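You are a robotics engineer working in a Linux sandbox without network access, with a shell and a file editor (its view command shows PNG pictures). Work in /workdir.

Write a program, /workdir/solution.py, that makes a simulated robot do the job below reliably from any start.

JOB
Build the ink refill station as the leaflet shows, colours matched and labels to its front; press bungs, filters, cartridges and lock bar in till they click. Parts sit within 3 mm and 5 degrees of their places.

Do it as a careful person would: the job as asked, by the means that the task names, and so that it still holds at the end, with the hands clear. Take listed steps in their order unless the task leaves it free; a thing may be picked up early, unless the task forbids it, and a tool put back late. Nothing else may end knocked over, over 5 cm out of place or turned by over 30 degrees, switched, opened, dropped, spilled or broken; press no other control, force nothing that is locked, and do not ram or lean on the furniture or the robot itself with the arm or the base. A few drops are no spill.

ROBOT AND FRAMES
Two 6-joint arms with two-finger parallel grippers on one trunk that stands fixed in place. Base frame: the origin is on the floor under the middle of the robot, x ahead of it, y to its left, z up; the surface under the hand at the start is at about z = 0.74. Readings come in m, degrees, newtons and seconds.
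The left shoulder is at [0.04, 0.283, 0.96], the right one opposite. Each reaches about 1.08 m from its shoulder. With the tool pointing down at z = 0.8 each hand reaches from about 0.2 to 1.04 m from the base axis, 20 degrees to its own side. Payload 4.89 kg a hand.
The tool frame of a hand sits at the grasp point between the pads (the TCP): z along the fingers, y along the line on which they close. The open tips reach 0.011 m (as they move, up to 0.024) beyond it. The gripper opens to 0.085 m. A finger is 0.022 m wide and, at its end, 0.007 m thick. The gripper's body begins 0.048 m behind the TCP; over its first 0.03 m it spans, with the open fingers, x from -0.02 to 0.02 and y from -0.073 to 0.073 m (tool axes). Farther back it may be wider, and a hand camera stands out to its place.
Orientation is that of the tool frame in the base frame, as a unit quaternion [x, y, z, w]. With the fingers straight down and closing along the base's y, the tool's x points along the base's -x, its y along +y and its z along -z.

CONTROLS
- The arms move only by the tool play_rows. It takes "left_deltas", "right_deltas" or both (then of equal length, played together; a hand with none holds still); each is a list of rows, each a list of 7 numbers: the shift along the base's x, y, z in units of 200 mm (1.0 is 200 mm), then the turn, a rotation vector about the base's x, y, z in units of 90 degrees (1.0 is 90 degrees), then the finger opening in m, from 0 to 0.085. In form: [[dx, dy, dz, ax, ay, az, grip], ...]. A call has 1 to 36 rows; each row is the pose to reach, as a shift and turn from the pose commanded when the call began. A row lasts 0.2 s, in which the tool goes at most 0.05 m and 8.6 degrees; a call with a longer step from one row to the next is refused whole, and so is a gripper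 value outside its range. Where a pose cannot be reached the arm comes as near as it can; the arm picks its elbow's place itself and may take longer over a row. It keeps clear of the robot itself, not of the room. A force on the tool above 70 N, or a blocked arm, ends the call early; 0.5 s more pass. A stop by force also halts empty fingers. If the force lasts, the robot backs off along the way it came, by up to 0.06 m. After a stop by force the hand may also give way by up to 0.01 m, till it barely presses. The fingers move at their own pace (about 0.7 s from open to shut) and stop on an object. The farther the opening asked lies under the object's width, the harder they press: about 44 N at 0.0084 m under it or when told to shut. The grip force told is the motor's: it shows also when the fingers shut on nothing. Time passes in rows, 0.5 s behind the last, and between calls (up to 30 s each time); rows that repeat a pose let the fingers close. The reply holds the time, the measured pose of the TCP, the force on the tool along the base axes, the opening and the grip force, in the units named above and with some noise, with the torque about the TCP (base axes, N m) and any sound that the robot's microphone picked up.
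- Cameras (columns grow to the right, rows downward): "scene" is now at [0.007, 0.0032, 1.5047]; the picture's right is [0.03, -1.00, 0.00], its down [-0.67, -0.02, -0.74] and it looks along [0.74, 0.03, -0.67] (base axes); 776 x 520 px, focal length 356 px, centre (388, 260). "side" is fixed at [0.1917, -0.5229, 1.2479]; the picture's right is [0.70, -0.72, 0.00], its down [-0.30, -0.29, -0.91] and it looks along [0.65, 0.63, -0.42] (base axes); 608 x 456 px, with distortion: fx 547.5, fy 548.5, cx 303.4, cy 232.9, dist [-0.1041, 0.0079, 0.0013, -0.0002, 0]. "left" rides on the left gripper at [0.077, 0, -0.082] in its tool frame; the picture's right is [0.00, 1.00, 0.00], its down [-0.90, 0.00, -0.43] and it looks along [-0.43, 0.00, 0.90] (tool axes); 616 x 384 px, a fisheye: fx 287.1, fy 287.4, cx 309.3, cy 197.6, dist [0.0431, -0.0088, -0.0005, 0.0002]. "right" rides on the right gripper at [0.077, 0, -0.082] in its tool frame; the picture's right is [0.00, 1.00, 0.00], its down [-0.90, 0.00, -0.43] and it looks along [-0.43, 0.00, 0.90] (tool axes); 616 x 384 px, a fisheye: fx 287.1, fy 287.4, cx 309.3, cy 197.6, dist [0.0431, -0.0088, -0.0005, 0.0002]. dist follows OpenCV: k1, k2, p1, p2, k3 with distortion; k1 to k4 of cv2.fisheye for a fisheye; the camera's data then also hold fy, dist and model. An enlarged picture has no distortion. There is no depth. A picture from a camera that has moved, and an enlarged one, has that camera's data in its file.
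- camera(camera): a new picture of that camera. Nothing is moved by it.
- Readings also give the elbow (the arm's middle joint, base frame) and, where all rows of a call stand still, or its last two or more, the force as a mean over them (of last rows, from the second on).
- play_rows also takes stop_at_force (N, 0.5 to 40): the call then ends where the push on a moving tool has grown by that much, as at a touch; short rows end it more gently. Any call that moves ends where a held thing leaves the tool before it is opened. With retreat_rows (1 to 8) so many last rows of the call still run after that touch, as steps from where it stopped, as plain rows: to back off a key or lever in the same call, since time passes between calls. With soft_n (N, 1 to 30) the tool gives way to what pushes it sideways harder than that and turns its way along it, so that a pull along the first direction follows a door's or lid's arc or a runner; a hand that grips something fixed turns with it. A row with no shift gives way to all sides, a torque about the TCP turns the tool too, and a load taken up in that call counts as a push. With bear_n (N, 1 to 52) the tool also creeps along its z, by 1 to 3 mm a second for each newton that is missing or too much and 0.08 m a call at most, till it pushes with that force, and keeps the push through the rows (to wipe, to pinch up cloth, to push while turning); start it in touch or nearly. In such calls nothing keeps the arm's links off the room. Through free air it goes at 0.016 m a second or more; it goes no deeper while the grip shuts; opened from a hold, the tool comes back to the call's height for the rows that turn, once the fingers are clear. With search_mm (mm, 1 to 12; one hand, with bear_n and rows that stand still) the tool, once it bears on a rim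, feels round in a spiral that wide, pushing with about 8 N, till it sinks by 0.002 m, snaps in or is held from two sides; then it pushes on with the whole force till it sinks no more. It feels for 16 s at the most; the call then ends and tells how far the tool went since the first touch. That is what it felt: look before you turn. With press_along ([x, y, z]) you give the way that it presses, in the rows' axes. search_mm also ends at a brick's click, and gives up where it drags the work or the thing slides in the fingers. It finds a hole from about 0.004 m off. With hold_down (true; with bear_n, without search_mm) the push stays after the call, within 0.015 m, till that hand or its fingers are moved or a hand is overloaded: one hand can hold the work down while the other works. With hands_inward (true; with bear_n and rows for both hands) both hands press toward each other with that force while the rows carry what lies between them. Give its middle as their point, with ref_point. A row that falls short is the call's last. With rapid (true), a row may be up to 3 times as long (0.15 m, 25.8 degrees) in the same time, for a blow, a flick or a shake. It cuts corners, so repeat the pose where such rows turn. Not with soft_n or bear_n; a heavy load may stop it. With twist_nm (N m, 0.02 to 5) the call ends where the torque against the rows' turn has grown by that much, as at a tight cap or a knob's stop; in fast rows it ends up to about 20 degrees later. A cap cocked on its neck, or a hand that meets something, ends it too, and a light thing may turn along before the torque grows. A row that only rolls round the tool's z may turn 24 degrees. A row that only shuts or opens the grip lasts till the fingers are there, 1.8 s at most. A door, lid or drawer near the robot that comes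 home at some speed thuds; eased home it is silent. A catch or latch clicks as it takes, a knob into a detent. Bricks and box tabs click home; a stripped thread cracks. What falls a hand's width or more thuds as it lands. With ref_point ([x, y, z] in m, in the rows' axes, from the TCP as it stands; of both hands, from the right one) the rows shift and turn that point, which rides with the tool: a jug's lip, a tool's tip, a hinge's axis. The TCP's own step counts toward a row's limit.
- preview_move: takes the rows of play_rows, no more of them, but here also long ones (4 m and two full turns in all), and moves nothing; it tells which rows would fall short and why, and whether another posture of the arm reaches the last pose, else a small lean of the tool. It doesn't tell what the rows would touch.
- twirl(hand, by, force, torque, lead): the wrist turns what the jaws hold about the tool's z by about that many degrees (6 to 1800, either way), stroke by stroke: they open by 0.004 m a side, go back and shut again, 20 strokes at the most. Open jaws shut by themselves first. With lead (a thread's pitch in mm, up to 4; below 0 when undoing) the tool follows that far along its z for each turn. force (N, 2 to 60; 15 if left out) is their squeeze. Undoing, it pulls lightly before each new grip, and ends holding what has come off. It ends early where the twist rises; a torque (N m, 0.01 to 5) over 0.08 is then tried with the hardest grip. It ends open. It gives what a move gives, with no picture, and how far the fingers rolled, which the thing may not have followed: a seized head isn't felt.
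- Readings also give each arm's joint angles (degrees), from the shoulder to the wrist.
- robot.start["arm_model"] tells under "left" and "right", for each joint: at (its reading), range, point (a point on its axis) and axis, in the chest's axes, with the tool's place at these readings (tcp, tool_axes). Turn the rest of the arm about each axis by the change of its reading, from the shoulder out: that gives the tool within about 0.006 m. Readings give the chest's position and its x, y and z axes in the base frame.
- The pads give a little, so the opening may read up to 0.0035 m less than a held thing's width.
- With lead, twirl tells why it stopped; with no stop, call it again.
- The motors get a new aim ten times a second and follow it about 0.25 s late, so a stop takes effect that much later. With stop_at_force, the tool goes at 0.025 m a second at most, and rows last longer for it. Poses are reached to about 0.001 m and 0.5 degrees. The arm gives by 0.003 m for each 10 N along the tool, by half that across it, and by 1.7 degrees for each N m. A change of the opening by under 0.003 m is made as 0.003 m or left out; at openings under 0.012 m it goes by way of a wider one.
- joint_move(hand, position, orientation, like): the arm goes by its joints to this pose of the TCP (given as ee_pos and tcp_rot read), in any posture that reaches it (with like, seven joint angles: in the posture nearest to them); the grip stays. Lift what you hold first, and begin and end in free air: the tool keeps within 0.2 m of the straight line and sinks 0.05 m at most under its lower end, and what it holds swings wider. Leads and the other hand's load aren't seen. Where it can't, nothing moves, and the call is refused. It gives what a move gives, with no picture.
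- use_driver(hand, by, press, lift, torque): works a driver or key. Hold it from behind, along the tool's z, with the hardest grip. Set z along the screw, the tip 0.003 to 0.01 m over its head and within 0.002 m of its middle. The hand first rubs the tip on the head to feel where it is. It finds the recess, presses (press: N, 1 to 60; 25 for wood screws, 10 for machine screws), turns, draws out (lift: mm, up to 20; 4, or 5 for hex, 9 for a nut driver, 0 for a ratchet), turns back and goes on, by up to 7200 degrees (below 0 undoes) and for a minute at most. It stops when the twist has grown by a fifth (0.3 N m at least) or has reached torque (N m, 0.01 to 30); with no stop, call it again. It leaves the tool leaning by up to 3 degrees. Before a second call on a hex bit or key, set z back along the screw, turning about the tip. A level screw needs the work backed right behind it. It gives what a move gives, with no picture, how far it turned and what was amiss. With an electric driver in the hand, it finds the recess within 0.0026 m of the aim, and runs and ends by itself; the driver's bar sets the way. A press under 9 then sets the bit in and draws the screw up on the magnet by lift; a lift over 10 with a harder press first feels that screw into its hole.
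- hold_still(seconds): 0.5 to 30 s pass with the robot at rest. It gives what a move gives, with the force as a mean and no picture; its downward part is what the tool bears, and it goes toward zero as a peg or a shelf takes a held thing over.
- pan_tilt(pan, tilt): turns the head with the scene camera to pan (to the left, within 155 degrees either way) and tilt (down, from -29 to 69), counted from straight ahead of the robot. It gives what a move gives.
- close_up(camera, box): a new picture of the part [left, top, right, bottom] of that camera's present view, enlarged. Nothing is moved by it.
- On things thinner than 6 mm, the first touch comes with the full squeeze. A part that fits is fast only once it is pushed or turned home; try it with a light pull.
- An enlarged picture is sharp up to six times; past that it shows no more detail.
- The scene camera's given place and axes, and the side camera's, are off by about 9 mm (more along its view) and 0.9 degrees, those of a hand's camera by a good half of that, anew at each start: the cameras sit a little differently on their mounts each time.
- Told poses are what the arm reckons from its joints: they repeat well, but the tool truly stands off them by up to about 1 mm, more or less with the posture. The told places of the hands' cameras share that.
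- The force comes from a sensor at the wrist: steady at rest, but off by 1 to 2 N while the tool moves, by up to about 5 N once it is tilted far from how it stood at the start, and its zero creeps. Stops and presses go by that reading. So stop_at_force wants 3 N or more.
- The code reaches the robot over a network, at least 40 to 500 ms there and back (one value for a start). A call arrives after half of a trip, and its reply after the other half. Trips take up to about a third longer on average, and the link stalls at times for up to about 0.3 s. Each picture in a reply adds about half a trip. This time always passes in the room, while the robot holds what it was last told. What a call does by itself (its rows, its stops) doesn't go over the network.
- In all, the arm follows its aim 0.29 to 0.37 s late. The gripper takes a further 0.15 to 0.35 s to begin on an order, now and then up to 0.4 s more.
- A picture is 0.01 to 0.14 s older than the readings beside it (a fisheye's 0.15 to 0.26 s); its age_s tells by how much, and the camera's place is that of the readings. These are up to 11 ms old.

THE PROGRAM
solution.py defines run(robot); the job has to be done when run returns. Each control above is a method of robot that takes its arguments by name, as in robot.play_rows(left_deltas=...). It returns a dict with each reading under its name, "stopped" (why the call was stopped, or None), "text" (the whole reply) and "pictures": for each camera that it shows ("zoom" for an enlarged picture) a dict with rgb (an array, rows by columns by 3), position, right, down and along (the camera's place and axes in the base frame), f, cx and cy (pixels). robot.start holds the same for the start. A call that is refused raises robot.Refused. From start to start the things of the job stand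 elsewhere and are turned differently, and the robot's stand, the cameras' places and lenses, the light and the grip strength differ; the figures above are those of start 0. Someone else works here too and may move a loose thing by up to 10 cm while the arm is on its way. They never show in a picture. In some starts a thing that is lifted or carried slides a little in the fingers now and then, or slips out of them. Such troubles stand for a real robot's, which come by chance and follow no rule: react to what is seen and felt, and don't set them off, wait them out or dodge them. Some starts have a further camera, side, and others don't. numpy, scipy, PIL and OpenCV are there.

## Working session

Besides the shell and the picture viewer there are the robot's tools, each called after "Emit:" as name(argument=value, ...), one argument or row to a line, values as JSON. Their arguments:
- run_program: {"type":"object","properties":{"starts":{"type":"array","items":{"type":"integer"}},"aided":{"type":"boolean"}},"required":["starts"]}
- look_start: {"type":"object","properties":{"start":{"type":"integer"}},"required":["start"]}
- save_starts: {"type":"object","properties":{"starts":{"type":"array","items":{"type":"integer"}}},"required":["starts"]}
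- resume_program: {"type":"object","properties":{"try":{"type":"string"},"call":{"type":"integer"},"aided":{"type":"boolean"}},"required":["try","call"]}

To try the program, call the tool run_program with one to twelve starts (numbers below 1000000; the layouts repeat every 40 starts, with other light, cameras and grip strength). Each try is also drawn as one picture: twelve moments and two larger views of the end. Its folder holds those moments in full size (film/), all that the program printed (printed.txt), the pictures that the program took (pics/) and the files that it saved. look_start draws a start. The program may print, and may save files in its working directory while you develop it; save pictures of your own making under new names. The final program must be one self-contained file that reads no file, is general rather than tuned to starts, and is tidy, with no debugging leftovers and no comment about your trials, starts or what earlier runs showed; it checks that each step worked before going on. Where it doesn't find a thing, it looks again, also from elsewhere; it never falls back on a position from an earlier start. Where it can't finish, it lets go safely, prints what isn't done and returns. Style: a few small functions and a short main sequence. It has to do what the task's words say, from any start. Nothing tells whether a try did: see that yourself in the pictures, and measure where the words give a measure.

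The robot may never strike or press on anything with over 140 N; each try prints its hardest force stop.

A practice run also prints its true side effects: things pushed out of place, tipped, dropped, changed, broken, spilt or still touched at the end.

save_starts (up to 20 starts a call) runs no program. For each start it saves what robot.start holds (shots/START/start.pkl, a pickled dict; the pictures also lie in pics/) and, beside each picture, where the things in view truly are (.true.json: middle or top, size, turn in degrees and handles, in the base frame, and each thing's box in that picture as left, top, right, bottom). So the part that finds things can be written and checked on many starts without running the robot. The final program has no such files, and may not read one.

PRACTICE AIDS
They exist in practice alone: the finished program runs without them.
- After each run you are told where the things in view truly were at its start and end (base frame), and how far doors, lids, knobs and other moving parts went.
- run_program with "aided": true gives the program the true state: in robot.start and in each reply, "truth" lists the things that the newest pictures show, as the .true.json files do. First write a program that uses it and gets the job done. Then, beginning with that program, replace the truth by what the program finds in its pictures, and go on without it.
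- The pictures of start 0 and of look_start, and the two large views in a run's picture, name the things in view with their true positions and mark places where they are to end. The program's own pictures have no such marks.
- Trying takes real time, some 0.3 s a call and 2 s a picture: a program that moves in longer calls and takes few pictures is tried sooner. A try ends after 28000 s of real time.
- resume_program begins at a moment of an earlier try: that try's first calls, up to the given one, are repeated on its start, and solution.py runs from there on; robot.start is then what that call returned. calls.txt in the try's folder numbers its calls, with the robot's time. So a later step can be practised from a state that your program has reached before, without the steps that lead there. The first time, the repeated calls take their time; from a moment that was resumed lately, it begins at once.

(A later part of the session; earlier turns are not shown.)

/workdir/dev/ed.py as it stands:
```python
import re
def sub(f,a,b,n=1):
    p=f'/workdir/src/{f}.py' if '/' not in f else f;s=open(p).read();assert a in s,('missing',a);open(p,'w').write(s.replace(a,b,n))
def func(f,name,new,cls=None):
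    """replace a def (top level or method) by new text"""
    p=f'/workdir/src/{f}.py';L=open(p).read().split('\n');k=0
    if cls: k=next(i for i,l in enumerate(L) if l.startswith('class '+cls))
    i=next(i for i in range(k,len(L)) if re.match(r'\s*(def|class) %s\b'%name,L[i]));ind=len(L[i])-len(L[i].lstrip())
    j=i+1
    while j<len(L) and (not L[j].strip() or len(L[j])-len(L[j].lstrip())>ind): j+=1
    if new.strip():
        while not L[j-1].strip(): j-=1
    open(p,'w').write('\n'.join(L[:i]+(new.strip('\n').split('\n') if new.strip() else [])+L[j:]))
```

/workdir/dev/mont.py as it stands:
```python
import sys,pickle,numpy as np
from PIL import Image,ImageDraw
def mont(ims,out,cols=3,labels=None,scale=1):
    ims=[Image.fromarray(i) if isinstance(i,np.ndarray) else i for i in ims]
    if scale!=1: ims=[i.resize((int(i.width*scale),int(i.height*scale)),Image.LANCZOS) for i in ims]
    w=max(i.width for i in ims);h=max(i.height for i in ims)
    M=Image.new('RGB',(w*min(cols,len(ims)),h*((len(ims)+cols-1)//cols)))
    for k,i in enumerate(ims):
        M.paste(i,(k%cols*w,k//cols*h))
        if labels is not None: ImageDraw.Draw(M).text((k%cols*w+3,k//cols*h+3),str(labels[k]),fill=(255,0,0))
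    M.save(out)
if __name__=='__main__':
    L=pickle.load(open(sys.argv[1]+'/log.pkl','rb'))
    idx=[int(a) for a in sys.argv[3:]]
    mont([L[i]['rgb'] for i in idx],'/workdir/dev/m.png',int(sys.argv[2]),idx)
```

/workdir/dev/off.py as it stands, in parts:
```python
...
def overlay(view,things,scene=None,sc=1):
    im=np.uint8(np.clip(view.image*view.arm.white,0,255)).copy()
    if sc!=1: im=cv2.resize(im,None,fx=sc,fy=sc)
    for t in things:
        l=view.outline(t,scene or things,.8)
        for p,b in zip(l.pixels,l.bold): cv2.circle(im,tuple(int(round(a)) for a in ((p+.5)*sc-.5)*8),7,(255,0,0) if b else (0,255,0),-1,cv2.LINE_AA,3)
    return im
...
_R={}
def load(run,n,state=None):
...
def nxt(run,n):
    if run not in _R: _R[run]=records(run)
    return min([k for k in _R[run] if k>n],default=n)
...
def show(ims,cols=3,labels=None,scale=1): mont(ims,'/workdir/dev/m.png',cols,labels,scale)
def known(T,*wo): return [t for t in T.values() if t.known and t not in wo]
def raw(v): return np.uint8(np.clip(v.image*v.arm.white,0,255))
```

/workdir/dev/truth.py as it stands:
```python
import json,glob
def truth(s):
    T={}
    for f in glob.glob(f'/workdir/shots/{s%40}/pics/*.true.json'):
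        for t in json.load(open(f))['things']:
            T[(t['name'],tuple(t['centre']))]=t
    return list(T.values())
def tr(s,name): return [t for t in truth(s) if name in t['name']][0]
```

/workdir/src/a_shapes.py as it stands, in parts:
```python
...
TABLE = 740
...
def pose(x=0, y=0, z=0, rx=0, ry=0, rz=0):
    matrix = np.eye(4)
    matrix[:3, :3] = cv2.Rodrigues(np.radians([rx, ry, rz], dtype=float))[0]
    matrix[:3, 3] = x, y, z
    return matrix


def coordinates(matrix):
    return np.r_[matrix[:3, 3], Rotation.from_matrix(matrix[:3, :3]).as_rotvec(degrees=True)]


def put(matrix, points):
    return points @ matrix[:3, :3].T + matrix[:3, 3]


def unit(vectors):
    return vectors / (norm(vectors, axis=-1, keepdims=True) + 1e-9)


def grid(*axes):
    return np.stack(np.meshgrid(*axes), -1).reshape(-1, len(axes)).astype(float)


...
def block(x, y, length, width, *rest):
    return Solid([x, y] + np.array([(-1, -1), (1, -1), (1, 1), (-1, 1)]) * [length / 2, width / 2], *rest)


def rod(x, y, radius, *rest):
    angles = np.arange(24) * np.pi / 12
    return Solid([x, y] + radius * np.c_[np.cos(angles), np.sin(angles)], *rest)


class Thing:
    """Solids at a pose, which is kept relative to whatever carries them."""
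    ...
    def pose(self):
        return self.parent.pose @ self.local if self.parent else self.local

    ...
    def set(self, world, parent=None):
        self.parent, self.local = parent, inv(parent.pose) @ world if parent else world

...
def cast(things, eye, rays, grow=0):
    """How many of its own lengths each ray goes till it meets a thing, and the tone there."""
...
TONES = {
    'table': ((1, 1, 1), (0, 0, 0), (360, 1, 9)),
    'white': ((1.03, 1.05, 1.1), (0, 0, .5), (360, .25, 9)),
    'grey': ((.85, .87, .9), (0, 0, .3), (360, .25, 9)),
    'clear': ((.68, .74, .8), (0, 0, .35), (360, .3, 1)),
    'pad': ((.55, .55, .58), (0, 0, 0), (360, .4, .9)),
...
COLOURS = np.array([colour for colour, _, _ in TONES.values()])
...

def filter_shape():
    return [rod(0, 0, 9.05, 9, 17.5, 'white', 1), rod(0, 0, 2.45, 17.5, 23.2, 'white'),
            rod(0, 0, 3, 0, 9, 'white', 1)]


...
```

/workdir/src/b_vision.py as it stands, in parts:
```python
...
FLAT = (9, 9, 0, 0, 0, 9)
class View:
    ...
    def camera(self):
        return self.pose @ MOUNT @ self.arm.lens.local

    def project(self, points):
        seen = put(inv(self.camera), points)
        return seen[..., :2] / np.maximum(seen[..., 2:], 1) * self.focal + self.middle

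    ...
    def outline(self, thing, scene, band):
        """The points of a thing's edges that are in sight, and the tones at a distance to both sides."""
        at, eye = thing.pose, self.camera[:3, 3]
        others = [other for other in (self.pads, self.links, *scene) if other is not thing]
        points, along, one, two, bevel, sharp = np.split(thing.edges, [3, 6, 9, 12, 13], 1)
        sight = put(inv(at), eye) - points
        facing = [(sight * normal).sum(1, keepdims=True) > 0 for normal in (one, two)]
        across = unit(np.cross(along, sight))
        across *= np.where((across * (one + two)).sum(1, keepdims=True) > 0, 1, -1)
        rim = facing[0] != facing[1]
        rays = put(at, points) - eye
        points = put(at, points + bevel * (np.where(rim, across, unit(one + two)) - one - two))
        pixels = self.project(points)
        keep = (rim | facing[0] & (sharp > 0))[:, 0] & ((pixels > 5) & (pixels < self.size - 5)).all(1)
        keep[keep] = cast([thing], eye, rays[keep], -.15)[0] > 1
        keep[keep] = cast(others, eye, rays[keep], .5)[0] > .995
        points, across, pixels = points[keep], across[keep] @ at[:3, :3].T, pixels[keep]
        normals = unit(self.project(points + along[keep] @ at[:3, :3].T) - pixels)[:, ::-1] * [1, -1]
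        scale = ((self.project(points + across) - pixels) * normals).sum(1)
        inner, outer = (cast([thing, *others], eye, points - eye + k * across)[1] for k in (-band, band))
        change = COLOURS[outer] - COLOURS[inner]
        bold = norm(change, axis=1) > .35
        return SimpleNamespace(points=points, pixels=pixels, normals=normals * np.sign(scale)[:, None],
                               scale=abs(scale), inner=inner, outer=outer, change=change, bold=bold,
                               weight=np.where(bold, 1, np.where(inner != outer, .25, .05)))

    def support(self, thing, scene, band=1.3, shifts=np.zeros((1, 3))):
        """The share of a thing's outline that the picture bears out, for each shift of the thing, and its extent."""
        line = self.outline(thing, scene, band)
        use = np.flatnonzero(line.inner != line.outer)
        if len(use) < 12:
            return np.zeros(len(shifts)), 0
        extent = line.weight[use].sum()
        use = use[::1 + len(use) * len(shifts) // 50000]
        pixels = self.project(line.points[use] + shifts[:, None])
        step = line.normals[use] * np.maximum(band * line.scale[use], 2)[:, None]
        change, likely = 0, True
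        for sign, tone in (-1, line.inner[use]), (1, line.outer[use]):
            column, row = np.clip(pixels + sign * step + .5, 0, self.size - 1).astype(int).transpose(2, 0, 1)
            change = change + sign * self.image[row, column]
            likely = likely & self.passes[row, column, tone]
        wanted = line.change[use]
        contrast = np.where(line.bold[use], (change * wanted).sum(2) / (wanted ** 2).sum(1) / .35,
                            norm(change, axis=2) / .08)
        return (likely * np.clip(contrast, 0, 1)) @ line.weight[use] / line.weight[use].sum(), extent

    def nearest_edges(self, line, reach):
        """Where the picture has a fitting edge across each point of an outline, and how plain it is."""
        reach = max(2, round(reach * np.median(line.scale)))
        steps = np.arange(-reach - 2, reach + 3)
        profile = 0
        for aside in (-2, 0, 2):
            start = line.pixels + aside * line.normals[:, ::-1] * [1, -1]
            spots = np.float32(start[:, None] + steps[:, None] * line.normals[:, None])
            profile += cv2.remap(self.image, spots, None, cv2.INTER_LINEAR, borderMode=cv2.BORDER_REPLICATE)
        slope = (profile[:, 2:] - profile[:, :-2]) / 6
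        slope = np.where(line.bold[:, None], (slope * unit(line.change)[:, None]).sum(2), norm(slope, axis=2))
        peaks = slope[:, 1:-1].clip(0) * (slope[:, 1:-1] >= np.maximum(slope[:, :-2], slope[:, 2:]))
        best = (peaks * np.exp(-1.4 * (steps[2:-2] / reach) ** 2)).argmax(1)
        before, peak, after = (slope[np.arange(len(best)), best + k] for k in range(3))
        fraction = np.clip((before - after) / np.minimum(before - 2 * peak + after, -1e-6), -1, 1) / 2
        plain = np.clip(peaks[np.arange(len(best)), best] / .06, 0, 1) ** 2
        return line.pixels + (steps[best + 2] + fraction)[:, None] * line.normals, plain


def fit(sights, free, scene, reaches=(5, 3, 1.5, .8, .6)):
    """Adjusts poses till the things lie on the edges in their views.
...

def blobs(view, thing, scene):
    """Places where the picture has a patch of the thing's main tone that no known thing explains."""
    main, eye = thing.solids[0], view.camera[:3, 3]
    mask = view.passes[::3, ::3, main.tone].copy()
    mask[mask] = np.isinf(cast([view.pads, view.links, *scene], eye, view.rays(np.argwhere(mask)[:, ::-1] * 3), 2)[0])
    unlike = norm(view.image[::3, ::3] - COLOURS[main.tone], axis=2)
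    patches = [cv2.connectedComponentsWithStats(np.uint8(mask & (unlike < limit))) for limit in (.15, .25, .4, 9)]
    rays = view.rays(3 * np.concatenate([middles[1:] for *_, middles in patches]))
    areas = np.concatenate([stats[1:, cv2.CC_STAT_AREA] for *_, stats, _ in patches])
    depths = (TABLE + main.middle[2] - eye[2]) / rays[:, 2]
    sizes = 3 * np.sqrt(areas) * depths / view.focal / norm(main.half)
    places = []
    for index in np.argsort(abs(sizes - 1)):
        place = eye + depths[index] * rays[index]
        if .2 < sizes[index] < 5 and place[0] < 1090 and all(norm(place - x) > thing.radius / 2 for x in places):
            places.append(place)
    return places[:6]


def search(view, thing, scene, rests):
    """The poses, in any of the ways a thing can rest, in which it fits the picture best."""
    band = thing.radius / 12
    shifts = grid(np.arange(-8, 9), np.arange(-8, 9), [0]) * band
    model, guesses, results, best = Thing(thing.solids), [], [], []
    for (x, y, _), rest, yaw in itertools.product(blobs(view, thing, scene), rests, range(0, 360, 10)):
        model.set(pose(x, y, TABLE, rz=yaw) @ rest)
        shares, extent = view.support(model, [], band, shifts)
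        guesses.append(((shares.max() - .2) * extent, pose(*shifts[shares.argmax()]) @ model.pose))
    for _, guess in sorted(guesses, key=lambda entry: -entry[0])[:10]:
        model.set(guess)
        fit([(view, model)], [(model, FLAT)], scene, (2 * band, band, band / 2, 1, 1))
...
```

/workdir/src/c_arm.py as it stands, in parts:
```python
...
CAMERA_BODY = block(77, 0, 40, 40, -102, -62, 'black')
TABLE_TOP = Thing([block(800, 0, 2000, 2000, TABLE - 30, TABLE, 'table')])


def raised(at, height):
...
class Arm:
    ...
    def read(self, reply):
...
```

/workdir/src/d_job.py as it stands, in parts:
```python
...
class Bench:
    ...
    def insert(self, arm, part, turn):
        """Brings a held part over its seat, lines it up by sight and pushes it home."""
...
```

Emit:
run_program(
  starts=[4,121,122,123,125,126],
  aided=true,
)

```text
start 4: the program ran to its end; ended at 376 s after 180 calls; force stops 0; side effects: none; picture: runs/011_start4/film.png
truly, at the start (base frame, m): refill station base middle [0.943, 0.045, 0.779], turned -96.0 degrees; black ink tank middle [0.734, 0.226, 0.779], turned -73.0 degrees; cyan ink tank middle [0.916, 0.181, 0.779], turned -89.0 degrees; magenta ink tank middle [0.872, 0.368, 0.779], turned -66.0 degrees; yellow ink tank middle [0.775, 0.294, 0.779], turned -49.0 degrees; clear dust hood middle [0.95, 0.344, 0.772], turned -91.0 degrees; black rubber bung middle [0.882, -0.132, 0.758], turned -92.0 degrees; white air filter middle [0.919, -0.098, 0.76], turned -92.0 degrees; black refill cartridge middle [0.869, -0.277, 0.761], turned -59.0 degrees; cyan rubber bung middle [0.879, -0.204, 0.758], turned -92.0 degrees; white air filter middle [0.918, -0.134, 0.76], turned -92.0 degrees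; cyan refill cartridge middle [0.706, -0.032, 0.761], turned -73.0 degrees; magenta rubber bung middle [0.883, -0.096, 0.758], turned -92.0 degrees; white air filter middle [0.917, -0.17, 0.76], turned -92.0 degrees; magenta refill cartridge middle [0.747, -0.091, 0.761], turned -114.0 degrees; yellow rubber bung middle [0.881, -0.168, 0.758], turned -92.0 degrees
truly, at the end (base frame, m): refill station base middle [0.943, 0.045, 0.779], turned -96.0 degrees; black ink tank middle [0.734, 0.226, 0.779], turned -73.0 degrees; cyan ink tank middle [0.916, 0.181, 0.779], turned -89.0 degrees; magenta ink tank middle [0.872, 0.368, 0.779], turned -66.0 degrees; yellow ink tank middle [0.775, 0.294, 0.779], turned -49.0 degrees; clear dust hood middle [0.95, 0.344, 0.772], turned -91.0 degrees; black rubber bung middle [0.881, -0.125, 0.765], turned 167.0 degrees; white air filter middle [0.858, -0.052, 0.75], turned -66.0 degrees; black refill cartridge middle [0.866, -0.278, 0.761], turned -59.0 degrees; cyan rubber bung middle [0.88, -0.204, 0.758], turned -93.0 degrees; white air filter middle [0.761, -0.049, 0.749], turned -24.0 degrees; cyan refill cartridge middle [0.702, 0.003, 0.761], turned -75.0 degrees; magenta rubber bung middle [0.883, -0.096, 0.758], turned -91.0 degrees; white air filter middle [0.917, -0.169, 0.76], turned -95.0 degrees; magenta refill cartridge middle [0.78, -0.115, 0.762], turned -118.0 degrees; yellow rubber bung middle [0.881, -0.169, 0.758], turned -90.0 degrees

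start 121: the program ran to its end; ended at 437 s after 191 calls; force stops 0; side effects: rf filter2 on the floor; picture: runs/011_start121/film.png
truly, at the start (base frame, m): refill station base middle [0.947, 0.048, 0.779], turned -79.0 degrees; black ink tank middle [0.761, 0.236, 0.779], turned -104.0 degrees; cyan ink tank middle [0.745, 0.158, 0.779], turned -70.0 degrees; magenta ink tank middle [0.758, 0.377, 0.779], turned -93.0 degrees; yellow ink tank middle [0.85, 0.249, 0.779], turned -109.0 degrees; clear dust hood middle [0.962, 0.271, 0.772], turned -116.0 degrees; black rubber bung middle [0.899, -0.168, 0.758], turned -96.0 degrees; white air filter middle [0.938, -0.136, 0.76], turned -96.0 degrees; black refill cartridge middle [0.715, -0.113, 0.761], turned -113.0 degrees; cyan rubber bung middle [0.892, -0.24, 0.758], turned -96.0 degrees; white air filter middle [0.935, -0.172, 0.76], turned -96.0 degrees; cyan refill cartridge middle [0.722, -0.036, 0.761], turned -66.0 degrees; magenta rubber bung middle [0.903, -0.132, 0.758], turned -96.0 degrees; white air filter middle [0.931, -0.207, 0.76], turned -96.0 degrees; magenta refill cartridge middle [0.831, -0.128, 0.761], turned -78.0 degrees; yellow rubber bung middle [0.895, -0.204, 0.758], turned -96.0 degrees
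truly, at the end (base frame, m): refill station base middle [0.947, 0.048, 0.779], turned -79.0 degrees; black ink tank middle [0.761, 0.236, 0.779], turned -104.0 degrees; cyan ink tank middle [0.745, 0.158, 0.779], turned -70.0 degrees; magenta ink tank middle [0.758, 0.377, 0.779], turned -93.0 degrees; yellow ink tank middle [0.85, 0.249, 0.779], turned -109.0 degrees; clear dust hood middle [0.962, 0.271, 0.772], turned -116.0 degrees; black rubber bung middle [0.899, -0.167, 0.758], turned -97.0 degrees; white air filter middle [0.885, -0.071, 0.75], turned 97.0 degrees; black refill cartridge middle [0.746, 0.114, 0.748], turned -176.0 degrees; cyan rubber bung middle [0.891, -0.239, 0.758], turned -99.0 degrees; white air filter middle [0.935, -0.172, 0.76], turned -96.0 degrees; cyan refill cartridge middle [0.722, -0.036, 0.761], turned -61.0 degrees; magenta rubber bung middle [0.903, -0.133, 0.758], turned -79.0 degrees; white air filter middle [0.457, -0.647, 0.009], turned 160.0 degrees; magenta refill cartridge middle [0.832, -0.127, 0.761], turned -78.0 degrees; yellow rubber bung middle [0.878, -0.302, 0.748], turned 31.0 degrees

start 122: the program ran to its end; ended at 404 s after 185 calls; force stops 0; side effects: none; picture: runs/011_start122/film.png
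truly, at the start (base frame, m): refill station base middle [0.902, 0.067, 0.779], turned -96.0 degrees; black ink tank middle [0.739, 0.333, 0.779], turned -99.0 degrees; cyan ink tank middle [0.854, 0.221, 0.779], turned -116.0 degrees; magenta ink tank middle [0.746, 0.403, 0.779], turned -83.0 degrees; yellow ink tank middle [0.792, 0.278, 0.779], turned -85.0 degrees; clear dust hood middle [0.94, 0.312, 0.772], turned -87.0 degrees; black rubber bung middle [0.893, -0.128, 0.758], turned -86.0 degrees; white air filter middle [0.927, -0.09, 0.76], turned -86.0 degrees; black refill cartridge middle [0.743, -0.208, 0.761], turned -101.0 degrees; cyan rubber bung middle [0.898, -0.2, 0.758], turned -86.0 degrees; white air filter middle [0.929, -0.126, 0.76], turned -86.0 degrees; cyan refill cartridge middle [0.747, -0.139, 0.761], turned -115.0 degrees; magenta rubber bung middle [0.891, -0.092, 0.758], turned -86.0 degrees; white air filter middle [0.932, -0.162, 0.76], turned -86.0 degrees; magenta refill cartridge middle [0.702, -0.018, 0.761], turned -89.0 degrees; yellow rubber bung middle [0.896, -0.164, 0.758], turned -86.0 degrees
truly, at the end (base frame, m): refill station base middle [0.902, 0.067, 0.779], turned -96.0 degrees; black ink tank middle [0.739, 0.333, 0.779], turned -99.0 degrees; cyan ink tank middle [0.854, 0.221, 0.779], turned -116.0 degrees; magenta ink tank middle [0.746, 0.403, 0.779], turned -83.0 degrees; yellow ink tank middle [0.792, 0.278, 0.779], turned -85.0 degrees; clear dust hood middle [0.94, 0.312, 0.772], turned -87.0 degrees; black rubber bung middle [0.894, -0.128, 0.758], turned -89.0 degrees; white air filter middle [0.927, -0.089, 0.76], turned -92.0 degrees; black refill cartridge middle [0.762, -0.231, 0.761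], turned -89.0 degrees; cyan rubber bung middle [0.889, -0.201, 0.765], turned -178.0 degrees; white air filter middle [0.89, -0.093, 0.765], turned 158.0 degrees; cyan refill cartridge middle [0.733, -0.076, 0.761], turned -106.0 degrees; magenta rubber bung middle [0.82, -0.002, 0.762], turned 14.0 degrees; white air filter middle [0.933, -0.162, 0.76], turned -87.0 degrees; magenta refill cartridge middle [0.699, 0.004, 0.761], turned -94.0 degrees; yellow rubber bung middle [0.88, -0.145, 0.766], turned -83.0 degrees

start 123: the program ran to its end; ended at 416 s after 189 calls; force stops 0; side effects: none; picture: runs/011_start123/film.png
truly, at the start (base frame, m): refill station base middle [0.913, 0.056, 0.779], turned -93.0 degrees; black ink tank middle [0.763, 0.307, 0.779], turned -113.0 degrees; cyan ink tank middle [0.777, 0.19, 0.779], turned -112.0 degrees; magenta ink tank middle [0.795, 0.43, 0.779], turned -115.0 degrees; yellow ink tank middle [0.879, 0.257, 0.779], turned -64.0 degrees; clear dust hood middle [0.971, 0.26, 0.772], turned -84.0 degrees; black rubber bung middle [0.878, -0.168, 0.758], turned -92.0 degrees; white air filter middle [0.915, -0.134, 0.76], turned -92.0 degrees; black refill cartridge middle [0.746, -0.217, 0.761], turned -107.0 degrees; cyan rubber bung middle [0.875, -0.24, 0.758], turned -92.0 degrees; white air filter middle [0.914, -0.169, 0.76], turned -92.0 degrees; cyan refill cartridge middle [0.734, -0.066, 0.761], turned -70.0 degrees; magenta rubber bung middle [0.879, -0.132, 0.758], turned -92.0 degrees; white air filter middle [0.912, -0.205, 0.76], turned -92.0 degrees; magenta refill cartridge middle [0.787, -0.022, 0.761], turned -96.0 degrees; yellow rubber bung middle [0.876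, -0.204, 0.758], turned -92.0 degrees
truly, at the end (base frame, m): refill station base middle [0.913, 0.056, 0.779], turned -93.0 degrees; black ink tank middle [0.763, 0.307, 0.779], turned -113.0 degrees; cyan ink tank middle [0.777, 0.19, 0.779], turned -112.0 degrees; magenta ink tank middle [0.795, 0.43, 0.779], turned -115.0 degrees; yellow ink tank middle [0.879, 0.257, 0.779], turned -64.0 degrees; clear dust hood middle [0.971, 0.26, 0.772], turned -84.0 degrees; black rubber bung middle [0.877, -0.167, 0.758], turned -94.0 degrees; white air filter middle [0.915, -0.133, 0.76], turned -97.0 degrees; black refill cartridge middle [0.747, -0.218, 0.761], turned -107.0 degrees; cyan rubber bung middle [0.811, -0.215, 0.748], turned 33.0 degrees; white air filter middle [0.914, -0.169, 0.76], turned -94.0 degrees; cyan refill cartridge middle [0.75, -0.068, 0.748], turned -121.0 degrees; magenta rubber bung middle [0.803, -0.045, 0.748], turned -8.0 degrees; white air filter middle [0.82, -0.05, 0.749], turned 21.0 degrees; magenta refill cartridge middle [0.786, -0.022, 0.761], turned -96.0 degrees; yellow rubber bung middle [0.822, -0.199, 0.748], turned -134.0 degrees

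start 125: the program ran to its end; ended at 432 s after 189 calls; force stops 0; side effects: none; picture: runs/011_start125/film.png
truly, at the start (base frame, m): refill station base middle [0.885, 0.038, 0.779], turned -92.0 degrees; black ink tank middle [0.84, 0.327, 0.779], turned -90.0 degrees; cyan ink tank middle [0.778, 0.216, 0.779], turned -119.0 degrees; magenta ink tank middle [0.735, 0.383, 0.779], turned -74.0 degrees; yellow ink tank middle [0.855, 0.189, 0.779], turned -82.0 degrees; clear dust hood middle [0.94, 0.342, 0.772], turned -74.0 degrees; black rubber bung middle [0.911, -0.174, 0.758], turned -90.0 degrees; white air filter middle [0.948, -0.138, 0.76], turned -90.0 degrees; black refill cartridge middle [0.813, -0.26, 0.761], turned -79.0 degrees; cyan rubber bung middle [0.911, -0.246, 0.758], turned -90.0 degrees; white air filter middle [0.947, -0.174, 0.76], turned -90.0 degrees; cyan refill cartridge middle [0.771, -0.146, 0.761], turned -64.0 degrees; magenta rubber bung middle [0.912, -0.138, 0.758], turned -90.0 degrees; white air filter middle [0.947, -0.21, 0.76], turned -90.0 degrees; magenta refill cartridge middle [0.726, -0.013, 0.761], turned -95.0 degrees; yellow rubber bung middle [0.911, -0.21, 0.758], turned -90.0 degrees
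truly, at the end (base frame, m): refill station base middle [0.885, 0.038, 0.779], turned -92.0 degrees; black ink tank middle [0.84, 0.327, 0.779], turned -90.0 degrees; cyan ink tank middle [0.778, 0.216, 0.779], turned -119.0 degrees; magenta ink tank middle [0.735, 0.383, 0.779], turned -74.0 degrees; yellow ink tank middle [0.855, 0.189, 0.779], turned -82.0 degrees; clear dust hood middle [0.94, 0.342, 0.772], turned -74.0 degrees; black rubber bung middle [0.821, -0.15, 0.748], turned -18.0 degrees; white air filter middle [0.942, -0.133, 0.768], turned -90.0 degrees; black refill cartridge middle [0.813, -0.26, 0.761], turned -79.0 degrees; cyan rubber bung middle [0.911, -0.246, 0.758], turned -92.0 degrees; white air filter middle [0.947, -0.174, 0.76], turned -90.0 degrees; cyan refill cartridge middle [0.757, -0.16, 0.761], turned -81.0 degrees; magenta rubber bung middle [0.704, -0.068, 0.748], turned -88.0 degrees; white air filter middle [0.903, -0.157, 0.768], turned -90.0 degrees; magenta refill cartridge middle [0.726, -0.013, 0.761], turned -95.0 degrees; yellow rubber bung middle [0.864, -0.151, 0.748], turned -176.0 degrees

start 126: the program ran to its end; ended at 400 s after 190 calls; force stops 0; side effects: none; picture: runs/011_start126/film.png
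truly, at the start (base frame, m): refill station base middle [0.868, 0.042, 0.779], turned -86.0 degrees; black ink tank middle [0.714, 0.332, 0.779], turned -97.0 degrees; cyan ink tank middle [0.787, 0.182, 0.779], turned -72.0 degrees; magenta ink tank middle [0.843, 0.409, 0.779], turned -65.0 degrees; yellow ink tank middle [0.813, 0.303, 0.779], turned -106.0 degrees; clear dust hood middle [0.94, 0.246, 0.772], turned -83.0 degrees; black rubber bung middle [0.886, -0.181, 0.758], turned -85.0 degrees; white air filter middle [0.919, -0.142, 0.76], turned -85.0 degrees; black refill cartridge middle [0.7, -0.172, 0.761], turned -94.0 degrees; cyan rubber bung middle [0.891, -0.253, 0.758], turned -85.0 degrees; white air filter middle [0.922, -0.178, 0.76], turned -85.0 degrees; cyan refill cartridge middle [0.763, -0.154, 0.761], turned -91.0 degrees; magenta rubber bung middle [0.883, -0.145, 0.758], turned -85.0 degrees; white air filter middle [0.924, -0.214, 0.76], turned -85.0 degrees; magenta refill cartridge middle [0.759, -0.109, 0.761], turned -115.0 degrees; yellow rubber bung middle [0.889, -0.217, 0.758], turned -85.0 degrees
truly, at the end (base frame, m): refill station base middle [0.868, 0.042, 0.779], turned -86.0 degrees; black ink tank middle [0.714, 0.332, 0.779], turned -97.0 degrees; cyan ink tank middle [0.787, 0.182, 0.779], turned -72.0 degrees; magenta ink tank middle [0.843, 0.409, 0.779], turned -65.0 degrees; yellow ink tank middle [0.813, 0.303, 0.779], turned -106.0 degrees; clear dust hood middle [0.94, 0.246, 0.772], turned -83.0 degrees; black rubber bung middle [0.858, -0.178, 0.748], turned -137.0 degrees; white air filter middle [0.921, -0.168, 0.767], turned 104.0 degrees; black refill cartridge middle [0.702, -0.153, 0.748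], turned 86.0 degrees; cyan rubber bung middle [0.892, -0.252, 0.758], turned -84.0 degrees; white air filter middle [0.815, -0.068, 0.749], turned -121.0 degrees; cyan refill cartridge middle [0.822, -0.185, 0.748], turned 38.0 degrees; magenta rubber bung middle [0.883, -0.145, 0.758], turned -86.0 degrees; white air filter middle [0.816, -0.345, 0.749], turned -98.0 degrees; magenta refill cartridge middle [0.728, -0.038, 0.748], turned -84.0 degrees; yellow rubber bung middle [0.889, -0.217, 0.758], turned -84.0 degrees
```

```bash
cd /workdir && cat >> dev/off.py <<'E'
def cases(pat='011_*'):
    out=[]
    for d in sorted(glob.glob('/workdir/runs/'+pat)):
        r=d.split('/')[-1]
        for l in open(d+'/log.txt'):
            if l.startswith('CASE') and 'none' not in l:
                _,n,p,name=l.strip().split(' ',3);n=int(n);p=np.array(p.split(','),float);ns=[nxt(r,n)];ns+=[nxt(r,ns[0])];ns+=[nxt(r,ns[1])]
                t=min(_R[r][n]['truth'],key=lambda t:norm(np.array(t['centre'])*1000-p))
                out.append(SimpleNamespace(run=r,n=n,close=ns,p=p,name=name,tilt=t.get('tilt'),yaw=t.get('yaw')))
    return out
def crop(v,im,p,h):
    c=v.project(p);r=h*v.focal/norm(v.camera[:3,3]-p)
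    return cv2.resize(cv2.getRectSubPix(im,(int(2*r),int(2*r)),tuple(c)),(150,150),interpolation=cv2.INTER_AREA)
E
cat > dev/t1.py <<'E'
exec(open('/workdir/dev/off.py').read())
C=cases();ims=[];lab=[]
print([(c.name.split()[-1][0] if 'filter' not in c.name else 'f',c.tilt,int(c.p[2])) for c in C])
for i,c in enumerate(C):
    if 'filter' in c.name and c.p[2]!=760:
        for n in c.close:
            v,T=load(c.run,n);ims.append(crop(v,raw(v),c.p,25));lab.append(f'{i} {c.tilt}')
show(ims,9,lab)
E
python3 dev/t1.py
```

```text
[('b', 0, 758), ('b', 0, 758), ('b', 0, 758), ('b', 92, 748), ('f', 91, 9), ('f', 0, 760), ('f', 135, 750), ('c', 90, 748), ('c', 0, 761), ('c', 0, 761), ('b', 0, 758), ('b', 92, 765), ('b', 92, 762), ('b', 0, 766), ('f', 0, 760), ('f', 116, 765), ('f', 0, 760), ('c', 0, 761), ('c', 0, 761), ('c', 0, 761), ('b', 0, 758), ('b', 92, 748), ('b', 91, 748), ('b', 92, 748), ('f', 0, 760), ('f', 50, 749), ('f', 0, 760), ('c', 0, 761), ('c', 90, 748), ('c', 0, 761), ('b', 92, 748), ('b', 0, 758), ('b', 92, 748), ('b', 92, 748), ('f', 0, 768), ('f', 0, 760), ('f', 0, 768), ('c', 0, 761), ('c', 0, 761), ('c', 0, 761), ('b', 91, 748), ('b', 0, 758), ('b', 0, 758), ('b', 0, 758), ('f', 91, 749), ('f', 91, 749), ('f', 135, 767), ('c', 90, 748), ('c', 90, 748), ('c', 90, 748), ('b', 92, 765), ('b', 0, 758), ('b', 0, 758), ('f', 0, 760), ('f', 135, 750), ('f', 136, 750), ('c', 0, 761), ('c', 0, 761), ('c', 90, 762)]
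```

View /workdir/dev/m.png

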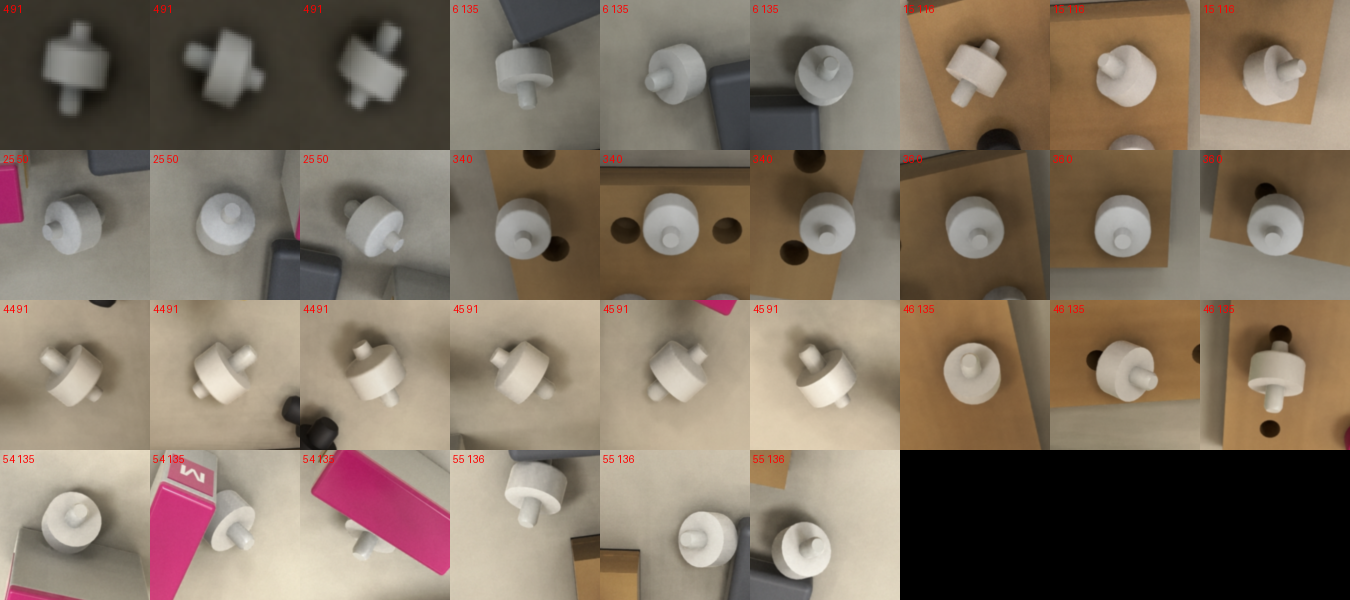

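```bash
cd /workdir && cat > dev/t1.py <<'E'
exec(open('/workdir/dev/off.py').read())
C=cases();ims=[];lab=[]
def blue(v):
    b=(v.image[...,2]-v.image[...,0])/v.image.mean(2);return cv2.cvtColor(np.uint8(np.clip(128+b*600,0,255)),cv2.COLOR_GRAY2RGB)
W=[]
for i in 6,25,44,55:
    c=C[i];row=[]
    for n in c.close[:2]:
        v,T=load(c.run,n);row.append(crop(v,blue(v),c.p,25))
    v,T=load(c.run,c.n);W.append(np.vstack([cv2.resize(raw(v),(300,300),interpolation=cv2.INTER_AREA),cv2.resize(blue(v),(300,300),interpolation=cv2.INTER_AREA),np.hstack(row)]))
show(W,4)
E
python3 dev/t1.py
```

```text
(no output)
```

View /workdir/dev/m.png

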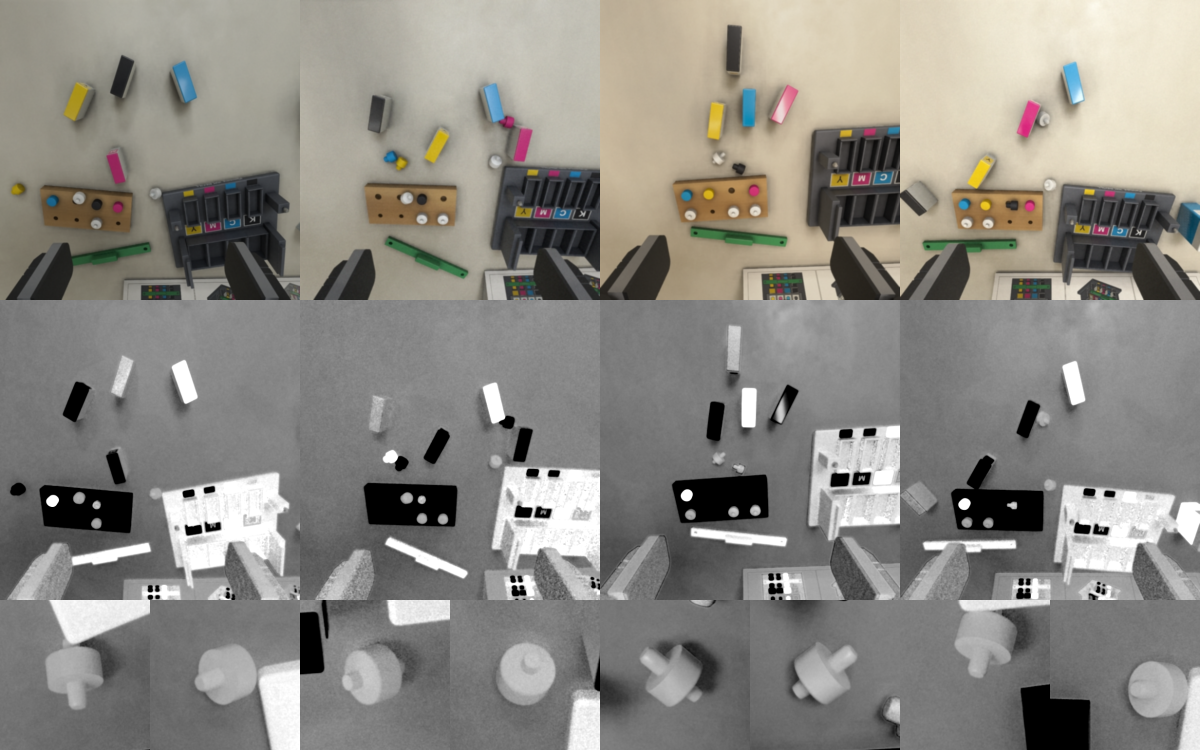

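```bash
cd /workdir && cp -r src src_v1 && python3 - <<'E'
import sys;sys.path.insert(0,'dev')
from ed import *
sub('a_shapes',"""    'white': (""","""    'pale': ((1.03, 1.05, 1.1), (0, 0, .35), (360, .3, 9)),
    'white': (""")
sub('a_shapes',"SLOTS =","PALE, COOL = list(TONES).index('pale'), np.array([-5, 0, 5])  # A filter is only a little bluer than the table.\nSLOTS =")
func('a_shapes','filter_shape','''
def filter_shape():
    return [rod(0, 0, 9.05, 9, 17.5, 'pale', 1), rod(0, 0, 2.45, 17.5, 23.2, 'pale'), rod(0, 0, 3, 0, 9, 'pale', 1)]
''')
sub('b_vision',"""        change = COLOURS[outer] - COLOURS[inner]
        bold = norm(change, axis=1) > .35
        return SimpleNamespace(points=points, pixels=pixels, normals=normals * np.sign(scale)[:, None],
                               scale=abs(scale), inner=inner, outer=outer, change=change, bold=bold,
""","""        change, faint = COLOURS[outer] - COLOURS[inner], (inner == PALE) & (outer == 0)
        probe, jump = np.where(faint[:, None], -COOL, unit(change)), np.where(faint, .45, norm(change, axis=1))
        bold = jump > .35
        return SimpleNamespace(points=points, pixels=pixels, normals=normals * np.sign(scale)[:, None],
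                               scale=abs(scale), inner=inner, outer=outer, probe=probe, jump=jump, bold=bold,
""")
sub('b_vision',"""        wanted = line.change[use]
        contrast = np.where(line.bold[use], (change * wanted).sum(2) / (wanted ** 2).sum(1) / .35,
""","""        contrast = np.where(line.bold[use], (change * line.probe[use]).sum(2) / (.35 * line.jump[use] + 1e-9),
""")
sub('b_vision',"unit(line.change)[:, None]","line.probe[:, None]")
func('b_vision','blobs','''
def blobs(view, thing, scene):
    """Rays to the patches of a thing's main tone that no known thing explains, each as far as what it meets."""
    main, eye = thing.solids[0], view.camera[:3, 3]
    image, passes = view.image[::3, ::3], view.passes[::3, ::3]
    rays = view.rays(3 * grid(range(image.shape[1]), range(image.shape[0])))
    expected = cast([view.pads, view.links, *scene], eye, rays)[1].reshape(len(image), -1, 1)
    explained = (cv2.dilate(np.uint8(expected == np.arange(len(TONES))), np.ones((5, 5))) & passes)[..., 1:].any(2)
    unlike = .55 - image @ COOL if main.tone == PALE else norm(image - COLOURS[main.tone], axis=2)
    patches = [cv2.connectedComponentsWithStats(np.uint8(passes[..., main.tone] & ~explained & (unlike < limit)))
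               for limit in (.15, .25, .4, 9)]
    rays = view.rays(3 * np.concatenate([middles[1:] for *_, middles in patches]))
    areas = np.concatenate([stats[1:, cv2.CC_STAT_AREA] for *_, stats, _ in patches])
    depths = cast([TABLE_TOP, *scene], eye, rays)[0]
    sizes = 3 * np.sqrt(areas) * depths / view.focal / norm(main.half)
    places = []
    for index in np.argsort(abs(sizes - 1)):
        place = eye + min(depths[index], 1e4) * rays[index]
        if .2 < sizes[index] < 5 and place[0] < 1110 and all(norm(place - x) > thing.radius / 2 for x in places):
            places.append(place)
    return places[:6]


def stances(view, thing, place, turns):
    """Poses in which a thing would hide a place, standing on the table or on anything up to that height."""
    ray = place - view.camera[:3, 3]
    for turn, level in itertools.product(turns, np.arange(TABLE, place[2] + 1, thing.radius / 4.5)):
        middle, low = put(turn, thing.solids[0].middle), put(turn, thing.edges[:, :3])[:, 2].min()
        yield pose(*place + ray / ray[2] * (level + middle[2] - low - place[2]) - middle) @ turn
''')
func('b_vision','search','''
def search(views, thing, scene, guesses, spreads=FLAT):
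    """The poses near any of the guesses in which a thing fits the pictures best."""
    band = thing.radius / 12
    shifts = grid(np.arange(-8, 9), np.arange(-8, 9), [0]) * band
    model, rough, fine, best = Thing(thing.solids), [], [], []

    def evidence(doubt, *options):
        return sum((shares - doubt) * extent for shares, extent in (view.support(model, *options) for view in views))

    for guess in guesses:
        model.set(guess)
        near = [other for other in scene if norm(other.centre - model.centre) < other.radius + model.radius]
        scores = evidence(.2, near, band, shifts)
        rough.append((scores.max(), pose(*shifts[scores.argmax()]) @ guess))
    for _, guess in sorted(rough, key=lambda entry: -entry[0])[:10 * len(views)]:
        model.set(guess)
        fit([(view, model) for view in views], [(model, spreads)], scene, (2 * band, band, band / 2, 1, 1))
        fine.append((evidence(.4, scene, min(band * .7, 1.3))[0], model.pose))
    for score, guess in sorted(fine, key=lambda entry: -entry[0]):
        if score > 0 and all(norm(coordinates(inv(guess) @ other)) > 10 for other in best):
            best.append(guess)
    return best[:2]
''')
sub('c_arm',"TABLE_TOP = Thing([block(800, 0, 2000, 2000, TABLE - 30, TABLE, 'table')])\n","")
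sub('a_shapes',"-51.15}\n","-51.15}\nTABLE_TOP = Thing([block(800, 0, 2000, 2000, TABLE - 30, TABLE, 'table')])\n")
E
cat > dev/t3.py <<'E'
exec(open('/workdir/dev/off.py').read())
from multiprocessing import Pool
cv2.setNumThreads(1)
C=cases()
def one(i):
    c=C[i];t0=time.time()
    v,T=load(c.run,c.n);p=T[c.name];sc=known(T,p);views=[load(c.run,n)[0] for n in c.close]
    P=blobs(v,p,sc);eye=v.camera[:3,3]
    d=[norm(np.cross(unit(x-eye),c.p-eye)) for x in P]
    if not P or min(d)>p.radius: return f'{i} {c.name} NO BLOB {len(P)}',None
    k=int(np.argmin(d))
    turns=[pose(rz=y)@pose(ry=t)@pose(rz=s) for y,t,s in grid(range(0,360,20),np.linspace(0,180,9),range(0,360//len(p.turns),90))]
    r=search(views,p,sc,stances(v,p,P[k],turns),(9,9,9,9,9,9))
    if not r: return f'{i} {c.name} NONE',None
    p.set(r[0]);tilt=np.degrees(np.arccos(p.pose[2,2]))
    return f'{i} {c.name[:14]:14} blob {k}/{len(P)} err {p.centre-c.p} tilt {c.tilt} {tilt-c.tilt:+.1f} sup {np.array([w.support(p,sc)[0][0] for w in views])} {time.time()-t0:.0f}s',p.pose
if __name__=='__main__':
    idx=[int(a) for a in sys.argv[1:]] or [i for i,c in enumerate(C) if c.p[2]>700 and (c.tilt or c.p[2]>762 or i%5==0)]
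    out={}
    for i,(s,P) in zip(idx,Pool(2).imap(one,idx)): print(s,flush=True);out[i]=P
    pickle.dump(out,open('dev/found.pkl','wb'))
E
time python3 dev/t3.py
```

```text
0 black bung     blob 4/6 err [-0.19 -0.35 -0.49] tilt 0 +0.7 sup [1.   1.   0.97] 16s
3 yellow bung    blob 0/1 err [ 0.24 -0.27 -0.52] tilt 92 -3.0 sup [0.92 0.95 0.9 ] 6s
5 filter of the  blob 0/6 err [ 0.56 -0.17  3.37] tilt 0 +172.7 sup [0.98 0.97 0.96] 17s
6 filter of the  blob 0/6 err [-0.04 -0.   -0.59] tilt 135 +3.0 sup [0.98 0.99 0.99] 9s
7 black cartridg blob 1/6 err [ 0.14  0.05 -0.62] tilt 90 -0.1 sup [0.52 0.93 0.72] 31s
10 black bung     blob 3/6 err [-0.49  0.15 -0.48] tilt 0 +2.8 sup [0.94 1.   0.97] 16s
11 cyan bung      blob 1/6 err [ 0.15  0.36 -1.23] tilt 92 -1.8 sup [0.79 0.79 0.81] 20s
12 magenta bung   blob 1/4 err [ 0.57 -0.07 -0.3 ] tilt 92 +0.9 sup [0.69 0.89 0.85] 21s
13 yellow bung    blob 0/4 err [ 0.28  0.4  -0.42] tilt 0 +0.6 sup [0.99 0.93 0.99] 18s
15 filter of the  blob 2/6 err [ 0.26  0.22 -0.19] tilt 116 +0.4 sup [0.96 0.87 0.98] 17s
20 black bung     blob 4/6 err [ 0.41 -0.02 -0.45] tilt 0 +0.8 sup [1.   1.   0.99] 18s
21 cyan bung      blob 0/1 err [ 0.31  0.55 -0.49] tilt 92 -10.3 sup [1.   0.9  0.85] 6s
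22 magenta bung   blob 0/3 err [ 0.23  0.21 -0.04] tilt 91 -0.3 sup [0.74 0.84 0.8 ] 7s
23 yellow bung    blob 0/2 err [ 0.24  0.16 -0.8 ] tilt 92 -5.6 sup [0.91 0.95 0.81] 6s
25 filter of the  blob 2/6 err [ 0.4   0.09 -0.12] tilt 50 -1.8 sup [0.91 1.   0.84] 8s
28 cyan cartridge blob 2/4 err [ 0.22  0.29 -0.81] tilt 90 -0.4 sup [0.57 0.85 0.84] 35s
30 black bung     blob 5/6 err [-0.28 -0.21 -0.6 ] tilt 92 -0.2 sup [0.93 0.96 0.9 ] 6s
32 magenta bung   blob 0/3 err [ 0.05 -0.17 -0.69] tilt 92 -3.4 sup [0.95 0.9  0.89] 7s
33 yellow bung    blob 0/6 err [-0.26 -0.16 -1.17] tilt 92 -1.5 sup [0.88 0.94 0.92] 7s
34 filter of the  blob 0/6 err [-0.65 -1.17 -0.03] tilt 0 +0.4 sup [0.94 1.   0.91] 18s
35 filter of the  blob 0/6 err [ 0.12 -0.72  3.71] tilt 0 +171.5 sup [0.96 1.   0.95] 19s
36 filter of the  blob 1/6 err [-0.36 -0.59  0.11] tilt 0 +0.5 sup [0.97 1.   0.94] 19s
40 black bung NO BLOB 6
44 filter of the  blob 0/6 err [-1.02 -0.03  0.1 ] tilt 91 -7.0 sup [0.88 0.95 0.77] 8s
45 filter of the  blob 0/6 err [-0.05  0.18  0.27] tilt 91 -7.1 sup [0.98 0.98 0.82] 7s
46 filter of the  blob 0/6 err [-0.78  0.74 -0.31] tilt 135 +1.4 sup [0.97 0.83 0.74] 20s
47 black cartridg blob 5/6 err [-1.05  0.55 -0.7 ] tilt 90 -0.8 sup [0.9  0.91 1.  ] 33s
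48 cyan cartridge blob 1/3 err [-0.38  0.14 -0.51] tilt 90 -0.2 sup [0.69 0.88 0.6 ] 33s
49 magenta cartri blob 1/2 err [-0.85  0.41 -0.47] tilt 90 -1.1 sup [0.88 0.84 1.  ] 34s
50 black bung     blob 1/6 err [-0.1   1.04  0.  ] tilt 92 -7.8 sup [0.98 0.84 0.64] 18s
54 filter of the  blob 1/6 err [-1.41 -0.12 -1.43] tilt 135 -88.9 sup [0.99 1.   0.84] 6s
55 filter of the  blob 5/6 err [ 5.81 11.06  0.43] tilt 136 -74.3 sup [0.78 0.95 0.89] 8s
58 magenta cartri blob 0/1 err [-1.3   1.12  0.35] tilt 90 +0.4 sup [0.84 0.83 0.73] 30s
real	4m35.953s
user	8m35.282s
sys	0m0.799s
```

```bash
cd /workdir && cat dev/pf.py | head -50; cat > dev/t1.py <<'E'
exec(open('/workdir/dev/off.py').read())
C=cases();F=pickle.load(open('dev/found.pkl','rb'));ims=[];lab=[]
def crop2(v,things,sc,p,h):
    im=overlay(v,things,sc,2);c=v.project(p)*2+.5;r=2*h*v.focal/norm(v.camera[:3,3]-p)
    return cv2.resize(cv2.getRectSubPix(im,(int(2*r),int(2*r)),tuple(c)),(240,240),interpolation=cv2.INTER_AREA)
for i in 21,22,44,15,55,11:
    c=C[i]
    for n in c.close:
        v,T=load(c.run,n);p=T[c.name];p.set(F[i]);ims.append(crop2(v,[p],known(T,p),c.p,17));lab.append(i)
show(ims,6,lab)
E
python3 dev/t1.py
```

```text
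exec(open('/workdir/dev/off.py').read())
import re
from scipy.spatial import cKDTree
def groups(runs,key):
    G=[]
    for run in runs:
        L=open(f'runs/{run}/log.txt').read();d={}
        for n,name in re.findall(r'refit #(\d+) (.*?) True',L):
            if re.search(key,name): d.setdefault(name,[]).append(int(n))
        for name,ns in d.items():
            vs=[load(run,n) for n in ns[:2]];T=vs[-1][1]
            if len(vs)==2: G.append(([v for v,_ in vs],T[name].pose,[x for x in T.values() if x.known and x is not T[name]],name.split()[0]))
    return G
def pfit(G,shape,P,sig=1.):
    P=dict(P);P0=dict(P);K=list(P);poses=[g[1] for g in G]
    for reach in(2,1.5,1,.8):
        H=np.eye(len(K))/sig**2*3;b=np.array([P[k]-P0[k] for k in K])/sig**2*3;E=[]
        for gi,(vs,_,scene,ink) in enumerate(G):
            t=Thing(shape(SimpleNamespace(**P),ink));t.set(poses[gi]);fit([(v,t) for v in vs],[(t,FLAT)],scene,(reach*1.5,reach));poses[gi]=t.pose;J=[];r=[];w=[]
            for v in vs:
                l=v.outline(t,scene,.8);q,pl=v.nearest_edges(l,reach);f=lambda X:((v.project(X)-q)*l.normals).sum(1)/l.scale
                r0=f(l.points);cols=[]
                for k in K:
                    u=Thing(shape(SimpleNamespace(**{**P,k:P[k]+.003}),ink));u.set(t.pose);X=v.outline(u,[],.8).points;d,i=cKDTree(X).query(l.points)
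                    cols.append(np.where(d<.01,(f(X[i])-r0)/.003,0))
                own=put(inv(t.pose),l.points)
                for e in(pose(x=.01),pose(y=.01),pose(rz=.01)): cols.append((f(put(t.pose@e,own))-r0)/.01)
                J.append(np.array(cols).T);r.append(r0);w.append(l.weight*pl/(1+(r0/(reach/2))**2)**2)
            J,r,w=map(np.concatenate,(J,r,w));A=J.T*w@J;g=J.T@(w*r);n=len(K);S=A[:n,n:]@inv(A[n:,n:]+np.eye(3)*.01)
            H+=A[:n,:n]-S@A[n:,:n];b+=g[:n]-S@g[n:];E+=list(abs(r[w>.2]))
        d=-np.linalg.solve(H,b)
        for k,x in zip(K,d): P[k]+=x
    print(len(G),'med %.3f'%np.median(E),{k:round(float(v),2) for k,v in P.items()})
if __name__=='__main__':
  R=['009_start33','009_start22','009_start4']
  pfit(groups(R,r'^\w+ tank'),lambda p,ink:[block(0,0,p.L,p.W,0,p.z1,ink,(0,p.b0,p.b)),block(0,0,p.L,p.W,p.z1,p.z2,'white',(p.b1,0,p.b)),block(-p.L/2,0,.4,p.lw,p.l0,p.z1,'white'),rod(p.x1,0,p.r1,p.z2,p.z3,ink),rod(p.x2,0,p.r2,p.z2,p.z4,'white'),rod(p.x2,0,p.r3,p.z4,p.z4+.1,'pad')],
     dict(L=52,W=27,z1=52.6,z2=70.5,b0=1,b=3,b1=2,lw=20.1,l0=26,x1=-12,r1=7.9,z3=79,x2=14.1,r2=6.3,z4=79,r3=4.3))
  pfit(groups(R,'cartr'),lambda p,ink:[block(0,0,p.L,p.W,p.z1,p.z2,ink,p.b),block(0,0,p.L2,p.W2,0,p.z1,'grey',.8),block(-22,0,.4,p.lw,p.l0,p.l1,ink)],dict(L=44,W=16,z1=38.3,z2=42,b=.8,L2=44,W2=16,lw=13,l0=16,l1=35.5))
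  pfit(groups(R,'bar'),lambda p,ink:[block(0,0,p.W,p.L,0,p.z1,'green'),block(0,0,p.w,50,p.z1,p.z2,'green',1.5),rod(0,p.y,p.r,p.z1,p.z1+.1,'black'),rod(0,-p.y,p.r,p.z1,p.z1+.1,'black')],dict(W=18,L=178.2,z1=7.6,z2=20.5,w=12.3,y=80.3,r=3.5))
```

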